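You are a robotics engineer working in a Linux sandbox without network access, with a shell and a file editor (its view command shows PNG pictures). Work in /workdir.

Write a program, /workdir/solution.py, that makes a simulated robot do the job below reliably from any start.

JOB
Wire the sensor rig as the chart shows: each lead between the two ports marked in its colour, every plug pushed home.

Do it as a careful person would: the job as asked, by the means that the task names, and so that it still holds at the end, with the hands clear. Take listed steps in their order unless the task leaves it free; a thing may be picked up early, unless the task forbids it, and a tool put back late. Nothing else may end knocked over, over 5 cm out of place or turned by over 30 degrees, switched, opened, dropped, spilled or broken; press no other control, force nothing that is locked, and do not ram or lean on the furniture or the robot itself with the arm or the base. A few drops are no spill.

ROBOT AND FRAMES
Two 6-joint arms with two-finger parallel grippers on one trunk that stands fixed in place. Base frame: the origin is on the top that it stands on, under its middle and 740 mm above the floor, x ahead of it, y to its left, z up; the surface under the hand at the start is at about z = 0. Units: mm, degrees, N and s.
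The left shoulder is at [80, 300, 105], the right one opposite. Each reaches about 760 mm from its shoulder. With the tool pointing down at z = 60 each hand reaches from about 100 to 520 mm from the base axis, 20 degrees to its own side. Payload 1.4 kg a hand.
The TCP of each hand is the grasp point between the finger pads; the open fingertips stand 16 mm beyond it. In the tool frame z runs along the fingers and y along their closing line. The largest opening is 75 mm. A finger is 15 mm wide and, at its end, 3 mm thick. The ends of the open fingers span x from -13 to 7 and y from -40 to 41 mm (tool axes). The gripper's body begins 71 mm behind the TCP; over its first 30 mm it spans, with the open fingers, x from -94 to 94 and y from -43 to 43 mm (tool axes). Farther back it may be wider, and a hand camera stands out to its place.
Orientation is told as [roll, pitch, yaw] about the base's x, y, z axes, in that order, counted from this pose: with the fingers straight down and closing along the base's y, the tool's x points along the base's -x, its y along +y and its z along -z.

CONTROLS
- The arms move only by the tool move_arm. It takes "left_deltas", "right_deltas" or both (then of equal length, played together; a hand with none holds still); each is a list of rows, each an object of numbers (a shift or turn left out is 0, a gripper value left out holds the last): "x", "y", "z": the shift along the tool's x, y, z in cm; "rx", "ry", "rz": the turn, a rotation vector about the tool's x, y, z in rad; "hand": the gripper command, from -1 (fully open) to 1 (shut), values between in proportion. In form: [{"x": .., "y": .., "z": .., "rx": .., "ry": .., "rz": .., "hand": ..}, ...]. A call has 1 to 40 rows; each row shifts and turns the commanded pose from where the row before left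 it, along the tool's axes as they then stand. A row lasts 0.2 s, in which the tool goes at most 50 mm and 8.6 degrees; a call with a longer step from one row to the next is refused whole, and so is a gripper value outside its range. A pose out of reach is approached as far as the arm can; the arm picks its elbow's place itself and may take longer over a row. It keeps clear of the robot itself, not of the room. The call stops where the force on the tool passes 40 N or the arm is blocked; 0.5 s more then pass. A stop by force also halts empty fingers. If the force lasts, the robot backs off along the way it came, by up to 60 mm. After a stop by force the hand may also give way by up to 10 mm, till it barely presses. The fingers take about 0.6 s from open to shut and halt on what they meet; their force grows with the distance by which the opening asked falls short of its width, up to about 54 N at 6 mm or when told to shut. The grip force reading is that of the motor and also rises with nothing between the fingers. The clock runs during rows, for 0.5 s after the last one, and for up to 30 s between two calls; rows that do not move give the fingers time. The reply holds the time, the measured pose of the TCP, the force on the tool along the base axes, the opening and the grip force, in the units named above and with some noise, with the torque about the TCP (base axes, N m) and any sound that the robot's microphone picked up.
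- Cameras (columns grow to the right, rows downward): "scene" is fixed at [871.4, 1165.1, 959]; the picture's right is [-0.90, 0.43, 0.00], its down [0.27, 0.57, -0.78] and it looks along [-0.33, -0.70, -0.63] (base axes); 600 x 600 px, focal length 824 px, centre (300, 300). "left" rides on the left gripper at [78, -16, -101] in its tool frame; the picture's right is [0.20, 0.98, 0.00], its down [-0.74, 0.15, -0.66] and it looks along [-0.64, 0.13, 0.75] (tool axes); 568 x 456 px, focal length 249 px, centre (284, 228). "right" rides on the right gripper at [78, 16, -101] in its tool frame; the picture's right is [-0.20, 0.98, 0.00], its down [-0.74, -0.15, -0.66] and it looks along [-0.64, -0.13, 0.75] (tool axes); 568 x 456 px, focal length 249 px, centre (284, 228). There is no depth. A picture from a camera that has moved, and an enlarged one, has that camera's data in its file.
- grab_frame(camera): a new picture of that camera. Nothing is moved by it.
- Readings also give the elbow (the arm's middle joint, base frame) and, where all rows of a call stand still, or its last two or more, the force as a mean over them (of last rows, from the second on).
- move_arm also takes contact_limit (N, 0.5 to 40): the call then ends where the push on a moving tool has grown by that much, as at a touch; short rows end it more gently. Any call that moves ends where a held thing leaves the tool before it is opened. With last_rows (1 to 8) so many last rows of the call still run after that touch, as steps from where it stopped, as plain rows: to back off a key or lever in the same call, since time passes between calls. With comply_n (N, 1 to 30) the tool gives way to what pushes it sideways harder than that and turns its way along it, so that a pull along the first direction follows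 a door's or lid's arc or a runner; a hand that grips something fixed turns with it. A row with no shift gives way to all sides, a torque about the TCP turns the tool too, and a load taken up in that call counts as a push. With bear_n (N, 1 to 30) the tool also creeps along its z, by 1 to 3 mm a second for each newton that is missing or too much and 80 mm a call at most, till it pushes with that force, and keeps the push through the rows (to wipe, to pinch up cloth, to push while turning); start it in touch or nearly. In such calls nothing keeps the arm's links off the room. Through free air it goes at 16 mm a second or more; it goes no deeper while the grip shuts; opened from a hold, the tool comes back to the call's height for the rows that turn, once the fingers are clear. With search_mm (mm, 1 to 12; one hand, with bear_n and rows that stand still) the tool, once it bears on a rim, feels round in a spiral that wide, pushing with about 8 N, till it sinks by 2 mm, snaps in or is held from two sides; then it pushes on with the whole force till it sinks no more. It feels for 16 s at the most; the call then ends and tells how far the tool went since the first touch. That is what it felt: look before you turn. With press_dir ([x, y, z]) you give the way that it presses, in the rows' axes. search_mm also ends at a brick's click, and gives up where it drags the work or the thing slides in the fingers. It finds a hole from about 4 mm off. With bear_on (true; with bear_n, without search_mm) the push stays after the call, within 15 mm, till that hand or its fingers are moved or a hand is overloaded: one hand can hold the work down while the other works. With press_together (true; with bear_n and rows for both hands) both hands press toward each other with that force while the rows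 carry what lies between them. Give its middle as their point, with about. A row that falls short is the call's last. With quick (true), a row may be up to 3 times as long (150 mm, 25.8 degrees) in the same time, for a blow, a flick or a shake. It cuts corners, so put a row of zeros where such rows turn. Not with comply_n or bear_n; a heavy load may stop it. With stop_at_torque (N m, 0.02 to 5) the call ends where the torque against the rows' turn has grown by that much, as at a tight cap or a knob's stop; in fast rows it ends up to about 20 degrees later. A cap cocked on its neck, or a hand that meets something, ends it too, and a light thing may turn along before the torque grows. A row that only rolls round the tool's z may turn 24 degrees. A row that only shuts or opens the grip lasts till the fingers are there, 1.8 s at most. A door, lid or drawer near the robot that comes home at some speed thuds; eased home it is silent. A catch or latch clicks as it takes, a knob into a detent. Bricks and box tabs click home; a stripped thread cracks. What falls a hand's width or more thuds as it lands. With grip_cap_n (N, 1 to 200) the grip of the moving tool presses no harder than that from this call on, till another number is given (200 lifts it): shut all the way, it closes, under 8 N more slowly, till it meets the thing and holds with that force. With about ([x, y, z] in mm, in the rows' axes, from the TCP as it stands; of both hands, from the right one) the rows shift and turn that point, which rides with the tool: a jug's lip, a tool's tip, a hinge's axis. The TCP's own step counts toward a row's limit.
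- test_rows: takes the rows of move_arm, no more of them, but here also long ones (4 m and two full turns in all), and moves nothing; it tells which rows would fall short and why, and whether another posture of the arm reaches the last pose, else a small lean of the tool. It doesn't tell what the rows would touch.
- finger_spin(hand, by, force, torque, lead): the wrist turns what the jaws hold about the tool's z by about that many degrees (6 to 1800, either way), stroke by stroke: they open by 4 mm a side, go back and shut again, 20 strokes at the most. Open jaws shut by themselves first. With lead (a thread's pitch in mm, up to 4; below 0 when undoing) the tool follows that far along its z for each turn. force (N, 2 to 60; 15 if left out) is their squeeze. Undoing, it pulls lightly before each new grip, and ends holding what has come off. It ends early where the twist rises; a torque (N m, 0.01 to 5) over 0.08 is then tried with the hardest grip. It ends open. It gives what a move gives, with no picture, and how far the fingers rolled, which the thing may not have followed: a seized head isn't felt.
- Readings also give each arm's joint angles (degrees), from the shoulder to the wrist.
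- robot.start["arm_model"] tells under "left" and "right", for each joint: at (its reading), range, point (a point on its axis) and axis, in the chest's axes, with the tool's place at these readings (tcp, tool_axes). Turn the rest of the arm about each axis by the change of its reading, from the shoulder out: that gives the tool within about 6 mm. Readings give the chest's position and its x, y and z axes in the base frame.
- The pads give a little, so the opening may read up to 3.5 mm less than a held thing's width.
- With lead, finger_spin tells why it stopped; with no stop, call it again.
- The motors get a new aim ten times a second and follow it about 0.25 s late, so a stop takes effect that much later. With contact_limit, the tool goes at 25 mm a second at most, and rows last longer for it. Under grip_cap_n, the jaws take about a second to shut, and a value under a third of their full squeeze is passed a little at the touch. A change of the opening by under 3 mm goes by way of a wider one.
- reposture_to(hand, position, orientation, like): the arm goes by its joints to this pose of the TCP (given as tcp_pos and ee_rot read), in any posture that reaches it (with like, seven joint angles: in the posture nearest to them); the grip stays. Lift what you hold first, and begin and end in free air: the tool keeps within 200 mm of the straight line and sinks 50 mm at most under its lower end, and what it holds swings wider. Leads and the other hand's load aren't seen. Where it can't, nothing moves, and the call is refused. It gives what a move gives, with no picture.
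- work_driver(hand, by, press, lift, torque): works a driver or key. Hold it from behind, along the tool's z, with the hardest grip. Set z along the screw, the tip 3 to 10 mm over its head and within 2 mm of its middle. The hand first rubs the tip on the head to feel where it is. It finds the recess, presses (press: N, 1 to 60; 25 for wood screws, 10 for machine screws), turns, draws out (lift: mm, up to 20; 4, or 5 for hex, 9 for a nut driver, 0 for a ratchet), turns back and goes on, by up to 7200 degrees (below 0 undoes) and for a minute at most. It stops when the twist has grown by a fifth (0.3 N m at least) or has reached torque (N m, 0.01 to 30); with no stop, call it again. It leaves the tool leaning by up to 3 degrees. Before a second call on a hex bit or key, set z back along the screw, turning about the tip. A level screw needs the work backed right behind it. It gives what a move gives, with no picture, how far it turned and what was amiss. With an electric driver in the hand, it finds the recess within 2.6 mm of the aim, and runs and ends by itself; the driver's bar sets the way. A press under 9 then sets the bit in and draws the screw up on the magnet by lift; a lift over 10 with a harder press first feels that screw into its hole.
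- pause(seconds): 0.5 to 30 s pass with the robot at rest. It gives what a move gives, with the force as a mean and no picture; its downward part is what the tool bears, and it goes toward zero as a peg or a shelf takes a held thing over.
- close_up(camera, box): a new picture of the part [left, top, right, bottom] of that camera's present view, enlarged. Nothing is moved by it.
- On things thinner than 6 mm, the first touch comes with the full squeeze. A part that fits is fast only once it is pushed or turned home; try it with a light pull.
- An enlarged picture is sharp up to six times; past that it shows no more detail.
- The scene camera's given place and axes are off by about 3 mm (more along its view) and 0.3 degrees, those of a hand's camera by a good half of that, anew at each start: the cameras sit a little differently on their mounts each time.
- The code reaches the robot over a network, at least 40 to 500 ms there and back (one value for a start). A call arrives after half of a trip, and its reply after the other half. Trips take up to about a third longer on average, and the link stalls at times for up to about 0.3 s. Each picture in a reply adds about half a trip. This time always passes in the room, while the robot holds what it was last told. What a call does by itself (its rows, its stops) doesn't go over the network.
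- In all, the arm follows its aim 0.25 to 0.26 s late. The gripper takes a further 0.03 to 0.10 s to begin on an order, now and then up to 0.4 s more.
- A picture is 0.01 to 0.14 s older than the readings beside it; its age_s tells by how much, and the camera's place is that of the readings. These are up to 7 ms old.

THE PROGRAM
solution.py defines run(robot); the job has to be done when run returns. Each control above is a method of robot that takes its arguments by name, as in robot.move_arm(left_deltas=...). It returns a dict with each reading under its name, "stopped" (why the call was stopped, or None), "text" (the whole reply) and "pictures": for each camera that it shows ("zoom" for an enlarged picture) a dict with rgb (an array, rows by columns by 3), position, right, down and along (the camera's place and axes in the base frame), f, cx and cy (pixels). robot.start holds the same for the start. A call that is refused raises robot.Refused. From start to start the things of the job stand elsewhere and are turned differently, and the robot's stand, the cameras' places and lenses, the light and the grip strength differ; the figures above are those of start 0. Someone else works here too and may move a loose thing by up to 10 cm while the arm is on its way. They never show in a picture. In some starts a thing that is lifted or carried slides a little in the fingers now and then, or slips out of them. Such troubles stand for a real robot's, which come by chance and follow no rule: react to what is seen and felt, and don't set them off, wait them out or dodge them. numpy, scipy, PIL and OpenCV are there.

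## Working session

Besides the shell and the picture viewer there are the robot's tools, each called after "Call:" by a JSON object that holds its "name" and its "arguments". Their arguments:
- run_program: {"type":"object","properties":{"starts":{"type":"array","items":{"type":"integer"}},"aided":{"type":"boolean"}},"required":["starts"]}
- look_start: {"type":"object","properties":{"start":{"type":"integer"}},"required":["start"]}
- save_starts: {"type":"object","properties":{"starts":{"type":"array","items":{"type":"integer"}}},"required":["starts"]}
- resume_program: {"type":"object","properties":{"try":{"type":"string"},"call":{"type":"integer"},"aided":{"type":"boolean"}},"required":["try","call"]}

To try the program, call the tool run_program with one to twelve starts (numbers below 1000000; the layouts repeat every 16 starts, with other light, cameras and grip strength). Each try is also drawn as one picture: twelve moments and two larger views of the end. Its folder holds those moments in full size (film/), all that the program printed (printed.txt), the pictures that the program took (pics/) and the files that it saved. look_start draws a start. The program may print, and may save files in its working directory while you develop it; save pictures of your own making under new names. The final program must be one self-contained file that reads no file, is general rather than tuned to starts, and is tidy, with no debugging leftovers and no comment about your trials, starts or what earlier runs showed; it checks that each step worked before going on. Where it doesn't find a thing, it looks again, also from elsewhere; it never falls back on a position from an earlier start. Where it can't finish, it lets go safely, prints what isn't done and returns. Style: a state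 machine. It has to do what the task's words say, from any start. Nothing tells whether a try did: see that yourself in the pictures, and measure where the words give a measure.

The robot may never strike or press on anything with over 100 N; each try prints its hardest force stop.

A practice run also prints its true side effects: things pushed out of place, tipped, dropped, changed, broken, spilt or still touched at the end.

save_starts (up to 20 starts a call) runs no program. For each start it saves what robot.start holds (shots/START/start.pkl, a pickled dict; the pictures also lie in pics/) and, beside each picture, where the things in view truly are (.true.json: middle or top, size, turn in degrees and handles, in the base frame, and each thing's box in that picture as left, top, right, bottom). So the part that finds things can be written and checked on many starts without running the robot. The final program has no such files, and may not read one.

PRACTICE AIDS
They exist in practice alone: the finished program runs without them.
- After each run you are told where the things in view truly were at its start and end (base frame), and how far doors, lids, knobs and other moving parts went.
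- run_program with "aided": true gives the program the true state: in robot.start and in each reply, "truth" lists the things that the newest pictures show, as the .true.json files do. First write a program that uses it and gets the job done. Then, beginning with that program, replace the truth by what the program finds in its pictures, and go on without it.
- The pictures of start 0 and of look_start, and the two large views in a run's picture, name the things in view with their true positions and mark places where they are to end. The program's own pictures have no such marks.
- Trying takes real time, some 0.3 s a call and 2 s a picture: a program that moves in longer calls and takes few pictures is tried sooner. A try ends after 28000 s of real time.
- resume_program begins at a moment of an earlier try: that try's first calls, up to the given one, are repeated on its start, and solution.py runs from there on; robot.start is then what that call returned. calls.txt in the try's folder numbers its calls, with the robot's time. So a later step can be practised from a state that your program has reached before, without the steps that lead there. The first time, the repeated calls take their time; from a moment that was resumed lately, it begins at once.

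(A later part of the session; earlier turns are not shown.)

View /workdir/v/a.png

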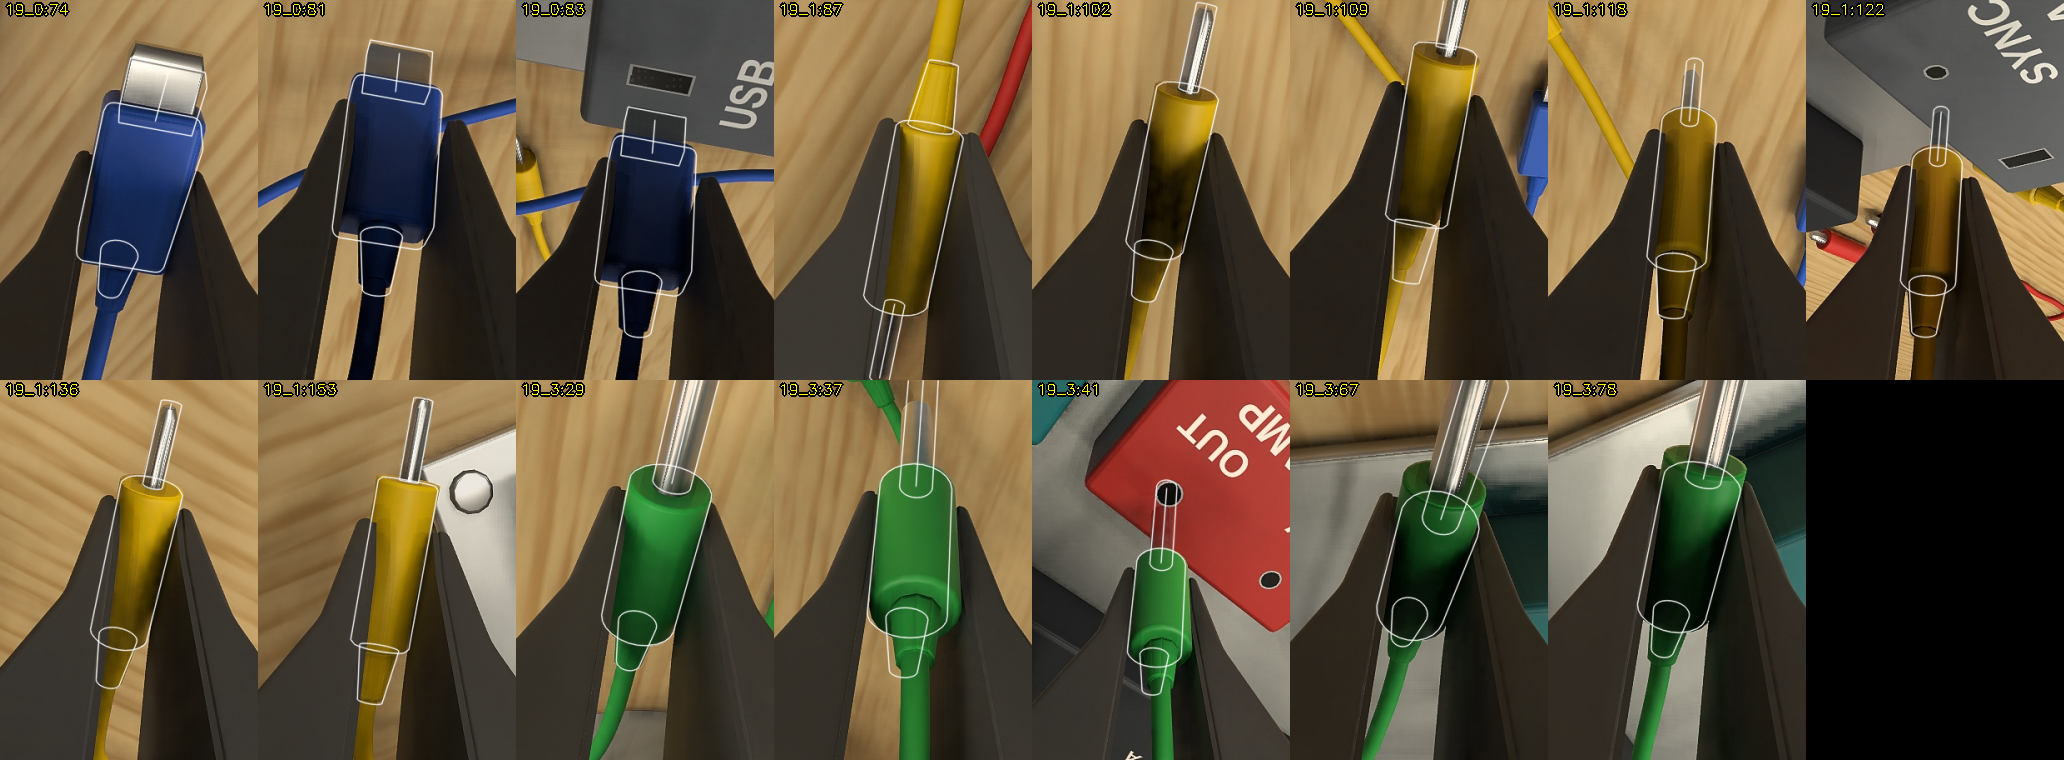

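```bash
cd /workdir && wc -l src/* dev/* mk.sh && cat mk.sh && cat src/1_base.py
```

```text
    150 src/1_base.py
    225 src/2_view.py
    258 src/3_plug.py
    245 src/4_arm.py
    184 src/5_plan.py
    396 src/6_job.py
   6928 dev/T0.png
     43 dev/an.py
      1 dev/cfg.json
     85 dev/dbg.py
     22 dev/e1.py
     13 dev/e2.py
     22 dev/e3.py
      7 dev/e4.py
     15 dev/e5.py
     15 dev/e6.py
     28 dev/e7.py
     35 dev/gen_cal.py
     38 dev/kin.py
      4 dev/lg.sh
     69 dev/lib.py
     38 dev/lib2.py
      0 dev/rig0.pkl
      2 dev/rigs.pkl
     19 dev/t_base.py
     16 dev/t_cal.py
     30 dev/t_cal2.py
      8 dev/t_chart.py
     14 dev/t_d.py
      7 dev/t_f.py
     10 dev/t_h.py
      5 dev/t_m.py
     25 dev/t_plug.py
      6 dev/t_r.py
     20 dev/t_reach.py
     35 dev/t_rig.py
     35 dev/vw.py
      5 mk.sh
   9058 total
#!/bin/bash
# mk.sh '<json cfg>'  : development build ;  mk.sh final : the final file
cd /workdir
if [ "$1" = final ]; then cat src/[0-9]*.py > solution.py; else echo "${1:-{\}}" > dev/cfg.json; cat src/[0-9]*.py dev/dbg.py > solution.py; fi
python3 -m py_compile solution.py && echo built
"""Wire the sensor rig as its chart shows.

The left arm does the work; the right one is parked out of its way.  The arm first
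finds the rig and calibrates itself on the rig's ports.  It then takes each plug
from the table, turns it upright in a light grip against a side wall of the rig,
lines it up over its port and pushes until it snaps home.

Lengths are in mm, angles in degrees, forces in N.  Unless said otherwise, places
are in the rig's frame: origin on the table under the rig's middle, x along the
rows of ports, y toward the data logger, z up.
"""
from collections import namedtuple
from functools import cached_property
from itertools import product

import cv2
import numpy as np
from scipy.optimize import least_squares
from scipy.spatial.transform import Rotation

# ------------------------------------------------------------------ the parts

# A kind of plug: the body's width and thickness, the length of the metal tip,
# and the size of the white rim round the port that takes it.
Kind = namedtuple("Kind", "width thickness tip rim")
USB = Kind(17.0, 10.0, 9.0, (6.5, 14.0))
SYNC = Kind(11.0, 11.0, 14.0, (5.4, 5.4))
POWER = Kind(12.0, 12.0, 10.0, (7.4, 7.4))
JACK = Kind(14.0, 14.0, 30.0, (8.3, 8.3))
BODY = 30.0
SLEEVE = 10.0

TOP = 36.0
PORTS = np.array([(x, 45.0, TOP) for x in (-120, -72, -24, 24, 72, 120)]
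                 + [(x, -49.0, TOP) for x in (-132, -84, -24, 24, 84, 132)])
PORT_KINDS = [USB, SYNC, POWER, USB, JACK, SYNC, USB, SYNC, POWER, JACK, USB, SYNC]

# The rig's blocks as (lowest corner, highest corner).
LOGGER = np.array([(-150, 25, 0), (150, 90, TOP)])
CAMERA_A = np.array([(-155, -93, 0), (-61, -33, TOP)])
AMPLIFIER = np.array([(-46, -93, 0), (46, -33, TOP)])
CAMERA_B = np.array([(61, -93, 0), (155, -33, TOP)])
PLATE = np.array([(-175, -100, 0), (175, 100, 4.0)])
BLOCKS = (LOGGER, CAMERA_A, AMPLIFIER, CAMERA_B, PLATE)

# The chart is a view of the rig from above, drawn on a sheet that leans back.
CHART_PORTS = PORTS * [1.2, 1.2, 0.0]
CHART_LEAN = 60.0
CHART_HALF = np.array([212.0, 156.0])
CHART_GUESS = np.array([0.0, 260.0, 0.0, 0.0, 0.0])

# Each paint as (hue, tolerance of the hue, least saturation).
PAINTS = {"red": (5, 11, 0.60), "orange": (23, 6.5, 0.70), "yellow": (47, 7, 0.66),
          "green": (122, 30, 0.38), "blue": (223, 18, 0.42), "purple": (273, 22, 0.36),
          "teal": (182, 18, 0.40)}
LEAD_COLOURS = ("red", "orange", "yellow", "green", "blue", "purple")
# In a map of a paint, the value of pixels that tell nothing either way.
UNSURE = 0.5
WOOD = np.array([1.0, 0.82, 0.545])

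UP = np.array([0.0, 0.0, 1.0])


# ------------------------------------------------------------------- geometry

def unit(v):
    v = np.asarray(v, float)
    return v / np.linalg.norm(v, axis=-1, keepdims=True)


def wrap(angle):
    return (angle + 180.0) % 360.0 - 180.0


def azimuth(v):
    return np.degrees(np.arctan2(v[..., 1], v[..., 0]))


def heading(angle):
    a = np.radians(angle)
    return np.stack([np.cos(a), np.sin(a), np.zeros_like(a)], -1)


def euler(order, *angles):
    angles = np.stack(np.broadcast_arrays(*angles), -1).astype(float)
    turns = Rotation.from_euler(order, angles.reshape(-1, len(order)), degrees=True)
    return turns.as_matrix().reshape(angles.shape[:-1] + (3, 3))


def turn_vector(R):
    return Rotation.from_matrix(R).as_rotvec()


def frame(R=np.eye(3), p=(0.0, 0.0, 0.0)):
    """The 4 x 4 pose (or a stack of them) with these axes and this origin."""
    R, p = np.asarray(R, float), np.asarray(p, float)
    T = np.zeros(np.broadcast_shapes(R.shape[:-2], p.shape[:-1]) + (4, 4))
    T[..., :3, :3], T[..., :3, 3], T[..., 3, 3] = R, p, 1.0
    return T


def nudge(x):
    """The pose for a shift x[:3] and a rotation vector x[3:]."""
    return frame(Rotation.from_rotvec(x[3:6], degrees=True).as_matrix(), x[:3])


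def shifted(T, by):
    return frame(T[..., :3, :3], T[..., :3, 3] + by)


def placed(R, point, target):
    """The pose with axes R that brings its own `point` to `target`."""
    return frame(R, target - R @ np.asarray(point, float))


def apply(T, points):
    return np.asarray(points, float) @ T[:3, :3].T + T[:3, 3]


def invert(T):
    return np.linalg.inv(T)


def between(A, B, shares):
    """Poses on the straight way from A to B."""
    spin = turn_vector(A[:3, :3].T @ B[:3, :3])
    R = A[:3, :3] @ Rotation.from_rotvec(np.outer(shares, spin)).as_matrix()
    return frame(R, A[:3, 3] + np.outer(shares, B[:3, 3] - A[:3, 3]))


def separation(A, B):
    """The distance and the angle between two poses."""
    cosine = (np.sum(A[:3, :3] * B[:3, :3]) - 1) / 2
    return np.linalg.norm(A[:3, 3] - B[:3, 3]), np.degrees(np.arccos(np.clip(cosine, -1, 1)))


def tool_axes(facing, tilt, roll=0.0):
    """Fingers down, the camera's side toward the azimuth `facing` and lifted by `tilt`."""
    return euler("ZXY", facing, roll, -np.asarray(tilt, float)) @ np.diag([1.0, -1.0, -1.0])


def box_distance(points, box):
    beyond = np.maximum(box[0] - points, points - box[1])
    return np.linalg.norm(np.maximum(beyond, 0), axis=-1) + np.minimum(beyond.max(-1), 0)


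def corners(box):
    return np.array(list(product(*box.T)))
```

```bash
cd /workdir && cat src/3_plug.py
```

```text
# ---------------------------------------------------------- plugs in pictures
# A plug's pose has its origin in the body's middle, x toward the tip, y across the width.

Fit = namedtuple("Fit", "pose quality")

# The place between the pads where a plug is taken, in the tool's frame.
PINCH = np.array([-4.0, 0.0, 11.0])


def plug_parts(kind):
    """Points whose convex hulls are the body, the cable's sleeve and the metal tip."""
    def ring(x, radius):
        return heading(np.arange(0, 360, 15.0))[:, [2, 0, 1]] * radius + [x, 0, 0]

    ends, metal = (BODY / 2, BODY / 2 + kind.tip), np.array(kind.rim) / 2 - 1
    if kind is USB:
        ball = unit([v for v in product((0, 1, 2), repeat=3) if max(v) == 2])
        corner = np.array([BODY, kind.width, kind.thickness]) / 2 - 1.9 + 1.7 * ball
        body = np.vstack([corner * signs for signs in product((-1, 1), repeat=3)])
        tip = np.array(list(product(ends, (-metal[1], metal[1]), (-metal[0], metal[0]))))
    else:
        body = np.vstack([ring(end * (BODY / 2 - 0.1 - inset), kind.width / 2 - 0.75 + inset)
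                          for end in (-1, 1) for inset in (0, 0.6)])
        tip = np.vstack([ring(x, metal[0]) for x in ends])
    return body, np.vstack([ring(-BODY / 2, 3.6), ring(-BODY / 2 - SLEEVE, 2.3)]), tip


PARTS = {kind: plug_parts(kind) for kind in (USB, SYNC, POWER, JACK)}


def tip_of(kind):
    return np.array([BODY / 2 + kind.tip, 0.0, 0.0])


def seated(port, spin=0.0):
    """The pose of a plug that is home in its port."""
    return frame(euler("ZY", spin, 90.0), PORTS[port] + UP * BODY / 2)


def plug_angle(held):
    """How far a held plug points from the fingers' direction toward the camera's side."""
    return float(np.degrees(np.arctan2(held[0, 0], held[2, 0])))


def outline(view, pose, kind):
    """Points of the plug's model on the paint's outline, and the outward directions in the picture."""
    hulls = []
    for part in PARTS[kind]:
        pixels = view.project(apply(pose, part)).astype(np.float32)
        order = cv2.convexHull(pixels, returnPoints=False)[:, 0]
        hulls.append((part[np.r_[order, order[0]]], pixels[np.r_[order, order[0]]]))
    if apply(invert(pose), view.pose[:3, 3])[0] < BODY / 2:
        hulls.pop()
    scale, points, normals = view.scale(pose[:3, 3]), [], []
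    for loop, pixels in hulls[:2]:
        sides = np.diff(pixels, axis=0)
        walked = np.r_[0, np.cumsum(np.linalg.norm(sides, axis=1) + 1e-6)]
        marks = np.arange(0, walked[-1], 1.3 * scale)
        side = np.searchsorted(walked, marks, "right") - 1
        share = ((marks - walked[side]) / np.diff(walked)[side])[:, None]
        free = np.array([all(cv2.pointPolygonTest(other, place, True) < -0.8 * scale
                             for _, other in hulls if other is not pixels)
                         for place in (pixels[side] + share * sides[side]).tolist()])
        points.append((loop[side] + share * (loop[side + 1] - loop[side]))[free])
        normals.append(unit(sides[side][:, ::-1] * [1, -1] + 1e-9)[free])
    return np.vstack(points), np.vstack(normals)


def edge_offsets(view, mask, pixels, normals, reach):
    """How far along each normal the paint ends, in pixels; NaN where it doesn't within reach."""
    reach, band = int(np.ceil(reach)), 4
    steps = np.arange(-reach - band, reach + band + 1)
    lines = pixels[:, None] + steps[None, :, None] * normals[:, None]
    total = np.cumsum(at_pixels(mask, lines), 1)
    drop = (2 * total[:, band:-band] - total[:, :-2 * band] - total[:, 2 * band:]) / band
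    best = np.argmax(drop - 0.2 * abs(steps[band:-band]) / reach, 1)
    change = np.sum(np.diff(at_pixels(view.shades, lines), axis=1) ** 2, -1)
    middles = steps[:-1] + 0.5
    offsets = steps[band + best] + 0.5
    for _ in range(2):
        weights = change * np.exp(-0.5 * ((middles - offsets[:, None]) / 1.5) ** 2) + 1e-9
        offsets = weights @ middles / weights.sum(1)
    return np.where(drop[np.arange(len(best)), best] > 0.6, offsets, np.nan)


def fit_outline(view, mask, kind, expected, spread, start=(0, 0, 0, 0, 0, 0)):
    """Fit the plug's outline to the paint, with its pose within about `spread` of `expected`."""
    x, quality = np.array(start, float), 0.0
    for reach in (4.0, 2.5, 1.2, 0.7):
        pose = expected @ nudge(x)
        if not view.shows(pose[:3, 3]) or view.local(pose[:3, 3])[2] < 60:
            return Fit(pose, 0.0)
        points, normals = outline(view, pose, kind)
        scale, pixels = view.scale(pose[:3, 3]), view.project(apply(pose, points))
        offsets = edge_offsets(view, mask, pixels, normals, max(reach * scale, 2))
        found = np.isfinite(offsets)
        if found.sum() < 12:
            return Fit(pose, 0.0)
        hidden = ~found & (at_pixels(mask, pixels) == UNSURE)
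        levels, noise = (np.sum(pixels * normals, 1) + offsets)[found], max(0.14 * reach * scale, 0.7)

        def misses(y):
            off = np.sum(view.project(apply(expected @ nudge(y), points[found])) * normals[found], 1) - levels
            return np.r_[np.sign(off) * np.sqrt(np.log1p((off / noise) ** 2)), 2.5 * y / spread]

        result = least_squares(misses, x, x_scale=[1, 1, 1, 4, 3, 3], max_nfev=8, ftol=1e-3)
        x, quality = result.x, np.sum(abs(result.fun[:-6]) < 1.4) / (len(points) - 0.6 * hidden.sum())
    return Fit(expected @ nudge(x), quality)


def hull_mask(view, points, grow=0):
    """The pixels that the convex hull of these points covers."""
    mask = np.zeros(view.rgb.shape[:2], np.uint8)
    ahead = points[view.local(points)[:, 2] > 20]
    if len(ahead) > 2:
        hull = cv2.convexHull(np.clip(view.project(ahead), -2e4, 2e4).astype(np.int32))
        cv2.fillConvexPoly(mask, hull, 1)
        if grow >= 1:
            cv2.polylines(mask, [hull], True, 1, 2 * int(grow))
    return mask > 0


def support(points):
    """The height of the table or the rig under these points."""
    heights = np.zeros(np.shape(points)[:-1])
    for low, high in BLOCKS:
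        over = np.all((points[..., :2] > low[:2]) & (points[..., :2] < high[:2]), -1)
        heights = np.maximum(heights, over * high[2])
    return heights


def resting_place(view, pixel, lift):
    """Where a thing seen at this pixel is, if its middle is `lift` above what it lies on."""
    on_top = view.on_level(pixel, TOP + lift)
    if support(on_top) == TOP:
        return on_top
    return view.on_level(pixel, min(support(view.on_level(pixel, lift)), PLATE[1, 2]) + lift)


def lowered(view, pose, kind):
    """The pose moved along the line of sight until the plug rests on something, if that is near."""
    sight = pose[:3, 3] - view.pose[:3, 3]
    shifts = np.arange(-0.3, 0.07, 0.002)[:, None] * sight
    points = apply(pose, np.vstack([part[::3] for part in PARTS[kind]])) + shifts[:, None]
    depth = np.max([-points[..., 2]] + [-1.5 - box_distance(points, block) for block in BLOCKS[:-1]]
                   + [-box_distance(points, PLATE)], 0).max(-1)
    return shifted(pose, shifts[np.argmax(depth > 0)]) if depth.max() > 0 else pose


def thick_spots(view, mask, kind):
    """Places where the paint is as thick as a plug's body, the most plug-like first."""
    mask = cv2.morphologyEx((mask > UNSURE).astype(np.uint8), cv2.MORPH_CLOSE, np.ones((2, 2), np.uint8))
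    depth = cv2.GaussianBlur(cv2.distanceTransform(mask, cv2.DIST_L2, 5), (0, 0), 1.0)
    spots = []
    for pixel, radius in peaks(depth, 1.4, 3):
        place = resting_place(view, pixel, kind.thickness / 2)
        radius = (radius + 0.2) / view.scale(place)
        if 2.9 < radius < 1.1 * kind.width and all(np.linalg.norm(place - p) > 22 for _, p in spots):
            spots.append((abs(np.log(radius / (0.45 * kind.width))), place))
    return [place for _, place in sorted(spots, key=lambda spot: spot[0])]


def lying_poses(view, mask, kind, near):
    """The best poses for a plug that lies flat near this place, one for each way round."""
    image, grid = view.flat(frame(p=near), (48, 48), 1.0, mask.astype(np.float32))
    x, y = np.meshgrid(*[np.arange(-30.0, 31.0)] * 2)
    ranked = []
    for facing in np.arange(0, 360, 10.0):
        along, across = np.moveaxis(np.stack([x, y], -1) @ euler("Z", facing)[:2, :2], -1, 0)
        outside = np.maximum(abs(along) - BODY / 2, abs(across) - kind.width / 2)
        sleeve = (abs(along + BODY / 2 + SLEEVE / 2) <= SLEEVE / 2 + 2) & (abs(across) < 3.5)
        pattern = np.where(sleeve | (outside < 0), 1.0, -0.7 * ((outside > 1.5) & (outside < 8)))
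        scores = cv2.matchTemplate(image, pattern.astype(np.float32), cv2.TM_CCORR)
        _, score, _, (column, row) = cv2.minMaxLoc(scores)
        ranked.append((score, facing, grid[row + 30, column + 30]))
    ranked.sort(key=lambda entry: -entry[0])
    reverse = next(entry for entry in ranked if abs(wrap(entry[1] - ranked[0][1])) > 120)
    return [frame(euler("Z", facing), resting_place(view, view.project(place), kind.thickness / 2))
            for _, facing, place in (ranked[0], reverse)]


def fit_loose_plug(view, mask, kind, near):
    """The pose of a loose plug near this place: lying flat, or else on its edge or leaning."""
    def best(*fits):
        return max(fits, key=lambda fit: fit.quality)

    flat, rolls = lying_poses(view, mask, kind, near), 1.0 if kind is USB else 0.01
    spread = np.array([30, 30, 1.2, 5 * rolls, 3, 30])
    fit = best(*(fit_outline(view, mask, kind, pose, spread) for pose in flat))
    if kind is USB and fit.quality < 0.85:
        edge = frame(euler("X", 90.0), UP * (kind.width - kind.thickness) / 2)
        fit = best(fit, *(fit_outline(view, mask, kind, pose @ edge, spread[[0, 2, 1, 3, 5, 4]]) for pose in flat))
    if fit.quality < 0.75:
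        spread = np.array([30, 30, 20, 80 * rolls, 40, 30])
        leans = [(0, 35), (0, -35)] + [(45, 0), (-45, 0)] * (kind is USB)
        other = best(*(fit_outline(view, mask, kind, pose, spread, [0, 0, 0, roll, pitch, 0])
                       for pose in flat for roll, pitch in leans))
        if other.quality > fit.quality + 0.1:
            return Fit(lowered(view, other.pose, kind), other.quality)
    return fit


def contrast(view, direction, blur):
    """How sharply the picture changes along this direction, from 0 to 1."""
    shades = cv2.GaussianBlur(np.log(view.shades + 12), (0, 0), blur)
    slope = sum(cv2.Sobel(shades, cv2.CV_32F, *order) * part / 8 for order, part in zip(((1, 0), (0, 1)), direction))
    step = 2.5 * blur * np.linalg.norm(slope, axis=-1)
    return step / (step + 0.25)


def fit_held_plug(view, mask, kind, tool, expected, spread):
    """The held plug's pose in the tool's frame, from the edges that run across it.

    It may differ from the expected pose by about `spread`: in its angle, along its axis,
    toward the camera and toward a finger.  The quality is how much of it shows the paint.
    """
    on_edge = abs(expected[1, 1]) < 0.7
    roll = frame(euler("X", 90.0 * on_edge))
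    expected, camera = expected @ invert(roll), apply(invert(tool), view.pose[:3, 3])
    wide, high = np.array([kind.width, kind.thickness][::-1 if on_edge else 1]) / 2 - 0.3
    side, across = np.sign(apply(invert(expected), camera)[2]), np.linspace(-0.6, 0.75, 7)

    def rim(x, wide, high, round_=kind is not USB):
        return np.stack(np.broadcast_arrays(x, wide * across, side * high * np.sqrt(1 - round_ * across ** 2)), -1)

    end = BODY / 2 - 0.3
    marks = np.array([rim(end, wide, high), rim(end, wide, -high), rim(-end, wide, high),
                      rim(-BODY / 2 - SLEEVE, 2.3, 2.3, True), rim(BODY / 2 + kind.tip - 0.3, 1.0, 0.5),
                      rim(np.linspace(-12, 12, 7), 0.0, high)]
                     + [[(x, y, 0) for x in np.linspace(9, 14, 7)] for y in (-wide - 0.2, wide + 0.2)])
    middle, ahead = view.project(apply(tool @ expected, [(0, 0, 0), (5, 0, 0)]))
    along, scale = unit(ahead - middle), view.scale(apply(tool, PINCH))
    sight = unit(expected[:3, 3] - camera) * [1, 0, 1]
    best, grids = np.zeros(4), [(np.arange(-2.6, 2.61, 2.5 / spread[0]) * spread[0], np.arange(-14, 14.1, 0.8), [0], [0]),
                                (np.arange(-4, 4.1, 0.8), np.arange(-1.5, 1.6, 0.25), range(-6, 7, 2), np.arange(-2, 2.1, 0.5))]
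    for grid, blur in zip(grids, (0.7 * scale, 0.25 * scale)):
        x = best + np.array(list(product(*grid)))
        poses = frame(euler("Y", x[:, 0]) @ expected[:3, :3], expected[:3, 3])
        shift = x[:, 1:2] * poses[:, :3, 0] + x[:, 2:3] * sight + x[:, 3:] * [0, 1, 0]
        poses = shifted(poses, shift)
        pixels = view.project(np.einsum("nij,kmj->knmi", tool[:3, :3] @ poses[:, :3, :3], marks)
                              + apply(tool, poses[:, :3, 3])[:, None])
        face_shows = np.sum((camera - poses[:, :3, 3]) * poses[:, :3, 0], -1) > BODY / 2
        front = np.where(face_shows[:, None, None], pixels[1], pixels[0])
        edges, flanks = contrast(view, along, blur), contrast(view, along[::-1] * [1, -1], blur)
        paint = at_pixels(mask, pixels[5]).mean(-1)
        ending = (at_pixels(mask, front - 3 * blur * along) - at_pixels(mask, front + 3 * blur * along)).mean(-1)
        scores = 8 * paint + 8 * ending + sum(weight * at_pixels(image, places).mean(-1) for weight, image, places in (
            (14, edges, front), (18, edges, pixels[2]), (8, edges, pixels[3]), (6, edges, pixels[4]),
            (6, flanks, pixels[6]), (6, flanks, pixels[7])))
        off = np.c_[x[:, 0], (shift @ expected[:3, :3])[:, [0, 2, 1]]] / spread
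        scores -= 0.5 * np.sum(off ** 2, -1)
        best = x[np.argmax(scores)]
    weights = np.exp(2 * (scores - scores.max()))
    pose = np.tensordot(weights / weights.sum(), poses, 1)
    return Fit(frame(Rotation.from_matrix(pose[:3, :3]).as_matrix(), pose[:3, 3]) @ roll, paint[np.argmax(scores)])
```

```bash
cd /workdir && cat src/4_arm.py
```

```text
# -------------------------------------------------------------------- the arm

class Chain:
    """One arm's kinematics in the base frame, as its motors read it."""

    def __init__(self, model, chest):
        joints = [i for i, (low, high) in enumerate(model["range"]) if high > low]
        self.low, self.high = np.array(model["range"])[joints].T
        self.axes = unit(np.array(model["axis"])[joints])
        self.points = np.array(model["point"])[joints] + chest
        self.home = frame(Rotation.from_matrix(np.array(model["tool_axes"]).T).as_matrix(),
                          np.add(model["tcp"], chest))
        self.home, self.axes, self.points = self.unfold(-np.array(model["at"])[joints])
        self.wrist = np.array([self.points[5, 0], self.points[0, 1], self.points[5, 2]])

    def unfold(self, q):
        """The tool's pose, and each joint's axis and a point on it."""
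        q = np.asarray(q, float)
        T, axes, points = frame(p=np.zeros(q.shape[:-1] + (3,))), [], []
        for i, (axis, point) in enumerate(zip(self.axes, self.points)):
            axes.append(T[..., :3, :3] @ axis)
            points.append(T[..., :3, :3] @ point + T[..., :3, 3])
            R = Rotation.from_rotvec(q[..., i, None] * axis, degrees=True).as_matrix()
            T = T @ placed(R, point, point)
        return T @ self.home, np.stack(axes, -2), np.stack(points, -2)

    def forward(self, q):
        return self.unfold(q)[0]

    def inverse(self, T):
        """Joint angles for the pose; a pose that is too far gives a straight elbow."""
        moved = T @ invert(self.home)
        wrist = moved[..., :3, :3] @ self.wrist + moved[..., :3, 3] - self.points[0]
        swing = -azimuth(wrist)
        M = euler("Z", swing) @ moved[..., :3, :3]
        pitch = np.arctan2(-M[..., 0, 1], -M[..., 2, 1])
        shoulder, upper, fore, hand = np.diff([*self.points[:4], self.wrist], axis=0) @ [1j, 0, 1]
        span = wrist[..., 2] + 1j * np.hypot(wrist[..., 0], wrist[..., 1]) - shoulder - hand * np.exp(1j * pitch)
        cosine = (abs(span) ** 2 - abs(upper) ** 2 - abs(fore) ** 2) / (2 * abs(upper * fore))
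        elbow = np.arccos(np.clip(cosine, -1, 1)) - np.angle(fore / upper)
        lift = np.angle(span / (upper + fore * np.exp(1j * elbow)))
        rest = [lift, elbow, pitch - lift - elbow, np.arccos(np.clip(M[..., 1, 1], -1, 1)),
                np.arctan2(-M[..., 1, 0], M[..., 1, 2])]
        return wrap(np.stack([swing, *np.degrees(rest)], -1))

    def slack(self, q):
        """How far the joints are from their limits and the elbow from being straight."""
        low = np.maximum(self.low, [-180, -180, STRAIGHT_ELBOW, -180, -180, -180])
        return np.minimum(q - low, self.high - q).min(-1)

    def within(self, q, margin=0.5):
        return np.clip(q, self.low + margin, self.high - margin)


STRAIGHT_ELBOW = 24.0
JOINT_STIFFNESS = np.array([80.0, 80.0, 80.0, 10.0, 10.0, 10.0])
ROW_STEP, ROW_TURN, MAX_ROWS = 45.0, 8.2, 40
FULL_OPENING = 75.0
LENS = np.array([78.0, -16.0, -101.0])
# How far the calibration may stray: the stand's pose, the joints' zeros, the camera's mount.
CALIBRATION_SPREAD = np.array([30, 30, 8, 1.2, 1.2, 10] + [1.2] * 5 + [2.0] + [1.5] * 3 + [0.25] * 3)


class Arm:
    """An arm that is moved in the rig's frame, as far as it has been calibrated to it."""

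    def __init__(self, robot, side, sounds):
        self.robot, self.side, self.sounds = robot, side, sounds
        self.chain = Chain(robot.start["arm_model"][side], np.array(robot.start["chest position"]))
        self.note(robot.start)
        self.aim, self.goal, self.sag = self.read, self.q, np.zeros(6)
        self.mount = frame((invert(self.read) @ camera_pose(robot.start["pictures"][side]))[:3, :3], LENS)
        self.anchor(np.eye(4))

    # calibration

    def anchor(self, stand):
        """Start a calibration from this guess of the base frame's pose."""
        self.stand, self.errors, self.sightings = stand, np.zeros(len(CALIBRATION_SPREAD)), []

    def base(self, errors=None):
        return nudge((self.errors if errors is None else errors)[:6]) @ self.stand

    def tool(self, q=None, errors=None):
        errors = self.errors if errors is None else errors
        return self.base(errors) @ self.chain.forward((self.q if q is None else q) + errors[6:12])

    def lens(self, errors=None):
        """The hand camera's pose in the tool's frame."""
        return self.mount @ nudge((self.errors if errors is None else errors)[12:])

    def learn(self, view, pixels):
        """Refit the calibration with ports that the hand camera sees from here."""
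        self.sightings += [(self.q, PORTS[port], (pixel - view.centre) / view.focal)
                           for port, pixel in pixels.items()]
        q, ports, bearings = (np.array(column) for column in zip(*self.sightings))

        def misses(errors):
            cameras = self.tool(q, errors) @ self.lens(errors)
            local = np.einsum("nij,ni->nj", cameras[:, :3, :3], ports - cameras[:, :3, 3])
            return np.r_[(local[:, :2] - bearings * local[:, 2:]).ravel(), errors / CALIBRATION_SPREAD]

        self.errors = least_squares(misses, self.errors, loss="soft_l1", f_scale=1.5, ftol=1e-4).x

    def joints(self, T):
        return self.chain.inverse(invert(self.base()) @ T) - self.errors[6:12]

    def foot(self):
        return apply(self.base(), self.chain.points[0]) * [1, 1, 0]

    # motion

    def note(self, reply):
        rpy = reply[self.side + "_ee_rot"]
        self.read = frame(euler("xyz", *rpy) @ np.diag([-1.0, 1.0, -1.0]), reply[self.side + "_tcp_pos"])
        self.q = self.chain.inverse(self.read)
        self.opening = reply[self.side + "_opening"]

    def play(self, rows, **options):
        """Play rows; False if the arm was stopped or fell short."""
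        for first in range(0, len(rows), MAX_ROWS):
            reply = self.robot.move_arm(**{self.side + "_deltas": rows[first:first + MAX_ROWS]}, **options)
            self.note(reply)
            self.sounds.append(str(reply.get("heard", "")))
            if reply["stopped"] or any("out of reach" in key for key in reply):
                self.aim, self.goal = self.read, self.q
                return False
        return True

    def rows_through(self, commands, step):
        rows, last = [], self.aim
        for pose in self.chain.forward(self.chain.within(np.array(commands))):
            distance, angle = separation(last, pose)
            count = int(max(distance / step, angle / ROW_TURN)) + 1
            for part in between(last, pose, np.arange(1, count + 1) / count):
                change = invert(last) @ part
                values = np.r_[change[:3, 3] / 10, turn_vector(change[:3, :3])]
                rows.append(dict(zip(("x", "y", "z", "rx", "ry", "rz"), values.tolist())))
                last = part
        return rows, last

    def follow(self, path, step=ROW_STEP, rest=0, lean=0.0, opening=None):
        """Go through these joint angles, with the commands beyond them by `lean`."""
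        rows, self.aim = self.rows_through(np.array(path) + self.sag + lean, step)
        self.goal = path[-1]
        if opening is not None:
            rows[0]["hand"] = self.hand_value(opening)
        return self.play(rows + [{"x": 0.0}] * rest)

    def leaning(self, q, force, point):
        """What the soft joints' commands must add for a tool's point to press with this force."""
        T, axes, points = self.chain.unfold(q)
        levers = np.cross(axes, apply(T, point) - points) / 1000
        return np.degrees(levers @ (self.base()[:3, :3].T @ force) / JOINT_STIFFNESS)

    def straight(self, start, T, step=ROW_STEP):
        distance, angle = separation(self.tool(start), T)
        count = int(max(distance / (0.95 * step), angle / (0.95 * ROW_TURN))) + 1
        poses = between(self.tool(start), T, np.arange(1, count + 1) / count)
        return list(self.chain.within(self.joints(poses)))

    def line(self, T, step=ROW_STEP, **options):
        return self.follow(self.straight(self.goal, T, step), step, **options)

    def swing(self, start, end, height):
        """A way by the joints that keeps the tool above `height`."""
        fine = self.chain.forward(start + np.linspace(0, 1, 21)[:, None] * (end - start))
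        distances, angles = np.array([separation(a, b) for a, b in zip(fine, fine[1:])]).T
        work = np.r_[0, np.cumsum(np.maximum(distances / ROW_STEP, angles / ROW_TURN) + 1e-6)]
        count = int(work[-1] / 0.92) + 1
        shares = np.interp(np.arange(1, count + 1) / count * work[-1], work, np.linspace(0, 1, 21))
        poses = self.tool(start + shares[:, None] * (end - start))
        floor = min(height, self.tool(start)[2, 3], self.tool(end)[2, 3])
        poses[:, 2, 3] = np.maximum(poses[:, 2, 3], floor)
        return list(self.chain.within(self.joints(poses)))

    def raised(self, T, height):
        """Joint angles for the pose lifted to `height`, drawn in where that is out of reach."""
        inward = unit((self.foot() - T[:3, 3]) * [1, 1, 0])
        q = self.joints(shifted(T, max(height - T[2, 3], 0) * UP + np.arange(0, 200, 10)[:, None] * inward))
        return self.chain.within(q[np.argmax(q[:, 2] > STRAIGHT_ELBOW + 6)], 2.0)

    def travel(self, T, height, **options):
        """Go up to `height`, across, and down to the pose."""
        up, over = self.raised(self.tool(self.goal), height), self.raised(T, height)
        path = self.straight(self.goal, self.tool(up)) + self.swing(up, over, height) + self.straight(over, T)
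        return self.follow(path, **options)

    def settle(self, tolerance, tries=3):
        """Work off what the soft joints lack of their goal."""
        for _ in range(tries):
            distance, angle = separation(self.tool(), self.tool(self.goal))
            if distance < tolerance and angle < 2.0:
                break
            self.sag = np.clip(self.sag + 0.7 * (self.goal - self.q), -3.0, 3.0)
            self.follow([self.goal])

    @staticmethod
    def hand_value(opening):
        return float(np.clip(1 - 2 * opening / FULL_OPENING, -1, 1))

    def grip(self, opening, cap=None):
        options = {} if cap is None else {"grip_cap_n": cap}
        return self.play([{"hand": self.hand_value(opening)}], **options)


class Eyes:
    """The scene camera and the working hand's camera."""

    def __init__(self, robot, arm):
        self.robot, self.arm = robot, arm
        self.first = {name: robot.start["pictures"][name] for name in ("scene", arm.side)}
        self.gains = {name: white_balance(picture["rgb"]) for name, picture in self.first.items()}
        self.scene_pose = None

    def view_of(self, camera, picture):
        if camera == "scene":
            pose = self.arm.base() @ camera_pose(picture) if self.scene_pose is None else self.scene_pose
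        else:
            self.arm.q = self.arm.chain.inverse(camera_pose(picture) @ invert(self.arm.mount))
            pose = self.arm.tool() @ self.arm.lens()
        rgb = cv2.transform(np.asarray(picture["rgb"]), np.diag(self.gains[camera]))
        return View(rgb, pose, picture["f"], (picture["cx"] - 0.5, picture["cy"] - 0.5))

    def field(self, camera):
        """What the camera covers from where it is now, without taking a picture."""
        picture = self.first[camera]
        if camera == "scene":
            return self.view_of(camera, picture)
        return View(picture["rgb"], self.arm.tool() @ self.arm.lens(), picture["f"],
                    (picture["cx"] - 0.5, picture["cy"] - 0.5))

    def look(self, camera):
        return self.view_of(camera, self.robot.grab_frame(camera=camera)["pictures"][camera])

    def look_at(self, camera, point, radius):
        """An enlarged view of what lies within `radius` of the point."""
        field = self.field(camera)
        share = np.clip(2 * radius * field.scale(point) / field.size.min(), 1 / 6, 1)
        size = np.round(share * field.size)
        corner = np.clip(np.round(field.project(point) - size / 2), 0, field.size - size)
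        reply = self.robot.close_up(camera=camera, box=[*corner.tolist(), *(corner + size).tolist()])
        return self.view_of(camera, reply["pictures"]["zoom"])
```

```bash
cd /workdir && cat src/5_plan.py
```

```text
# ------------------------------------------------------------------- planning

Grasp = namedtuple("Grasp", "pose above opening cost usable")
Turning = namedtuple("Turning", "site poses point push")

CABLE_REACH = 310.0
FINGERTIP = np.array([(-13.0, 0.0, 16.0), (7.0, 0.0, 16.0)])
# Side walls of the rig that a plug can be turned against: (x, y, azimuth into the wall).
WALLS = [(-155, -80, 0), (155, -80, 180), (-155, -66, 0), (155, -66, 180),
         (-150, 72, 0), (150, 72, 180), (-100, -33, -90), (0, -33, -90), (108, -33, -90)]


def hand_spheres(opening):
    """The hand, its camera and the wrist as spheres (x, y, z, radius) in the tool's frame."""
    finger = np.array([(-11.5, 14.5, 1.5), (-3, 14.5, 1.5), (5.5, 14.5, 1.5), (4.5, 6, 3), (-5, 6, 3),
                       (-19, 6, 3), (3, -5, 5), (-13, -5, 5), (-31, -4, 4), (1, -20, 8), (-22, -20, 8),
                       (-50, -19, 6), (-2, -42, 12), (-36, -42, 12), (-69, -36, 8), (-88, -52, 10)])
    spheres = [(x, side * (opening / 2 + r), z, r) for side in (-1, 1) for x, z, r in finger]
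    spheres += [(x, y, -78, 22) for x in (-72, -44, -16) for y in (-22, 22)]
    return np.array(spheres + [(*LENS, 21), (40, -10, -112, 10), (-44, 0, -120, 35), (-44, 0, -166, 62)])


class Room:
    """What stands round the arm, and the plans that keep clear of it."""

    def __init__(self, arm):
        self.arm = arm
        self.chart = None
        self.standing = {}

    def columns(self):
        """Upright things as (foot, radius, height): the robot's own parts, and plugs in ports."""
        foot = self.arm.foot()
        post = apply(self.arm.base(), [0, 0, 0])
        own = [(foot, 62.0, 150.0), (post, 48.0, 60.0), (post, 35.0, 500.0), (2 * post - foot, 80.0, 300.0)]
        return own + [(PORTS[port], PORT_KINDS[port].width / 2, TOP + BODY + SLEEVE + 4)
                      for port in self.standing]

    def distance(self, points):
        distances = [points[..., 2]] + [box_distance(points, block) for block in BLOCKS]
        for foot, radius, height in self.columns():
            aside, over = np.linalg.norm((points - foot)[..., :2], axis=-1) - radius, points[..., 2] - height
            distances.append(np.where(over > 0, np.hypot(np.maximum(aside, 0), over), aside))
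        if self.chart is None:
            distances.append(190.0 - points[..., 1])
        else:
            sheet = np.array([[*-CHART_HALF, -120], [*CHART_HALF, 4]])
            distances.append(box_distance(apply(invert(self.chart), points), sheet))
        return np.min(distances, 0)

    def clearance(self, T, opening):
        """The gap between the hand, at each of these poses, and everything else."""
        spheres = hand_spheres(opening)
        centres = np.einsum("...ij,mj->...mi", T[..., :3, :3], spheres[:, :3]) + T[..., None, :3, 3]
        return (self.distance(centres) - spheres[:, 3]).min(-1)

    def slack(self, T):
        return self.arm.chain.slack(self.arm.joints(T))

    def effort(self, T):
        """About how many seconds the way to each pose takes."""
        change = abs(self.arm.joints(T) - self.arm.goal) * [1.6, 1.6, 1.4, 1, 1, 1]
        return np.linalg.norm(change, axis=-1) / 45

    def inward(self, place):
        return azimuth(self.arm.foot() - place)

    def viewpoint(self, target, distance=230.0, slew=0.0, tilt=None, lowest=125.0):
        """A pose from which the hand camera sees the target, clear of the fingers."""
        slews, tilts, distances = np.array(list(product(
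            range(-90, 91, 15), range(-70, 31, 5), range(150, 460, 20))), float).T
        R = tool_axes(self.inward(target) + slews, tilts)
        sight = R @ unit([-0.32, 0.065, 1.0])
        poses = frame(R, target - distances[:, None] * sight - R @ LENS)
        slant = np.degrees(np.arccos(-sight[:, 2])) / 4 if tilt is None else abs(tilts - tilt)
        costs = slant + abs(distances - distance) / 8 + abs(slews - slew) / 3
        usable = np.nonzero((self.slack(poses) > 3) & (poses[:, 2, 3] > lowest))[0]
        usable = usable[np.argsort(costs[usable])][:400]
        clear = usable[self.clearance(poses[usable], FULL_OPENING) > 15]
        return poses[clear[0]] if len(clear) else None

    def grasp(self, plug, kind, refused=()):
        """The best way to take a lying plug; it is `usable` if the plug can be turned from it."""
        flips, skews, tilts, rolls, slides = np.array(list(product(
            (0, 180), (0, 12, -12, 24, -24, 36, -36), range(-45, 26, 5),
            (0, 10, -10, 20, -20, 32, -32), (-2, -7, 4))), float).T
        axis = plug[:3, 0]
        level = euler("ZY", azimuth(axis), -np.degrees(np.arcsin(axis[2])))
        width, roll = kind.width, 0.0
        if kind is USB:
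            roll = np.degrees(np.arctan2(plug[:3, 1] @ level[:, 2], plug[:3, 1] @ level[:, 1]))
            on_edge = abs(wrap(2 * roll)) > 100
            width, roll = kind.thickness if on_edge else kind.width, wrap(2 * (roll + 90 * on_edge)) / 2
        R = level @ euler("X", rolls) @ tool_axes(flips + skews, tilts)
        poses = placed(R, PINCH, plug[:3, 3] + slides[:, None] * axis)
        underside = (kind.thickness + kind.width - width) / 2
        depth = (level[:, 2] @ R) @ (FINGERTIP - PINCH).T
        sink = np.maximum(depth.min(1) + underside + 0.5, -6) * np.cos(np.radians(rolls)) ** 2
        poses = shifted(poses, -sink[:, None] * level[:, 2])
        lift = unit(UP - R[:, :, 1] * R[:, 2:, 1])
        usable = (flips == 0) & (tilts >= 0) & (abs(rolls - roll) < 15)
        costs = (0.3 * abs(tilts - 15) + 0.9 * abs(skews) + 0.8 * abs(rolls - roll) + abs(slides + 2)
                 + 30 * ~usable + 10 * (flips > 0))
        for pose in refused:
            costs += 40 * (np.sum(R * pose[:3, :3], (1, 2)) > 2.9)
        reachable = np.nonzero(self.slack(poses) > 2.5)[0]
        best = None
        for chunk in np.array_split(reachable[np.argsort(costs[reachable])], len(reachable) // 200 + 1):
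            if not len(chunk) or best is not None and best.cost < costs[chunk[0]]:
                break
            for gap in (8.0, 4.5):
                room = np.min([self.clearance(shifted(poses[chunk], up * lift[chunk]), width + 2 * gap)
                               for up in (7, 20, 38)], 0)
                total = costs[chunk] + 2 * (8 - gap) + 5 * np.maximum(5 - room, 0) + 1000 * (room < 0.5)
                i = chunk[np.argmin(total)]
                if total.min() < (1000 if best is None else best.cost):
                    best = Grasp(poses[i], shifted(poses[i], 38 * lift[i]), width + 2 * gap,
                                 total.min(), bool(usable[i]))
        return best

    def turning(self, held, kind, tether, refused):
        """The way along which a wall turns the held plug until it points along the fingers."""
        axis = held[:3, 0]
        pivot = held[:3, 3] + axis * np.clip((PINCH - held[:3, 3]) @ axis, -13, 13)
        tip = apply(held, tip_of(kind))
        lever, angle = np.linalg.norm(tip - pivot), plug_angle(held)
        first_tilt = np.clip(45 - angle, -38, -5)
        shares = np.linspace(0, 1, 7)
        leans = (angle + first_tilt) * (1 - shares) + 11 * shares
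        tilts = first_tilt + (-3 - first_tilt) * shares ** 2
        leans = np.minimum(leans, angle + tilts)
        rise = lever * np.cos(np.radians(leans))
        low = 29 - (rise[-1] - rise[0])
        here, best = self.arm.tool()[:3, 3], (1000, None)
        for (site, (x, y, into)), skew in product(enumerate(WALLS), (0, 12, -12, 24, -24)):
            back = lever * np.sin(np.radians(leans)) + 2.0
            places = np.array([x, y, low]) - back[:, None] * heading(into + skew) + rise[:, None] * UP
            poses = placed(tool_axes(into + skew, tilts), pivot, places)
            room = self.clearance(poses, self.arm.opening).min()
            cost = (np.linalg.norm(places[0] - here) / 12 + 0.4 * abs(skew) + 3 * max(7 - room, 0)
                    + 25 * refused.count(site) + 30 * (into == -90) + 6 * (y > 0))
            if tether is not None:
                cost += max(np.linalg.norm(places[0] - tether) - CABLE_REACH + 40, 0)
            if room > 0 and self.slack(poses).min() > 2 and cost < best[0]:
                best = cost, Turning(site, poses, tip, heading(float(into)))
        return best[1]

    def seatings(self, held, kind, port):
        """Poses of the tool that put the held plug home in the port, the best first."""
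        spins = np.arange(0, 360, 180.0 if kind is USB else 15.0)
        poses = np.array([seated(port, spin) for spin in spins]) @ invert(held)
        room = self.clearance(shifted(poses, 4 * UP), self.arm.opening + 10)
        slack = np.minimum(self.slack(poses), self.slack(shifted(poses, (kind.tip + 15) * UP)))
        slews = wrap(azimuth(poses[:, :3, 0]) - self.inward(PORTS[port]))
        costs = abs(slews) / 15 + 2 * np.maximum(12 - room, 0) + np.maximum(12 - slack, 0)
        return [poses[i] for i in np.argsort(costs) if slack[i] > 1 and room[i] > -2]

    def lay_down(self, held, kind, tether, refused):
        """A pose that lays the held plug on free table, where it can be taken well."""
        here = self.arm.tool() @ held
        xs, ys, slews = np.array(list(product(range(-380, 381, 20), range(-260, 121, 20),
                                              range(-60, 61, 20))), float).T
        places = np.stack([xs, ys, np.full_like(xs, kind.thickness / 2 + 3)], -1)
        facings = self.inward(places) + slews
        angle = plug_angle(held)
        R = tool_axes(facings + 180 * (angle < 0), np.clip(np.sign(angle) * 90 - angle, -45, 25))
        poses = placed(R, held[:3, 3], places)
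        poses = shifted(poses, np.maximum(2 - (poses[:, 2:3, :3] @ FINGERTIP.T).min(-1) - poses[:, 2:3, 3], 0) * UP)
        retakes = [placed(tool_axes(facings + slip, 8.0), PINCH, places) for slip in (-25, 25)]
        ways = places - here[:3, 3]
        costs = (np.linalg.norm(ways, axis=1) / 10 + abs(wrap(facings - azimuth(here[:3, 0]))) / 5
                 + abs(wrap(facings - azimuth(ways))) / 10 + abs(slews) / 10)
        for place in refused:
            costs += 30 * (np.linalg.norm(places - place, axis=1) < 50)
        if tether is not None:
            costs += np.maximum(np.linalg.norm(places - tether, axis=1) - CABLE_REACH + 40, 0)
        good = (self.slack(poses) > 3) & (self.slack(retakes[0]) > 4) & (self.slack(retakes[1]) > 4)
        good &= (box_distance(places, PLATE) > 45) & (self.distance(places + 60 * UP) > 55)
        for i in np.nonzero(good)[0][np.argsort(costs[good])][:200]:
            if min(self.clearance(shifted(T[i], 12 * UP), 30.0) for T in (poses, *retakes)) > 6:
                return poses[i]
        return None
```

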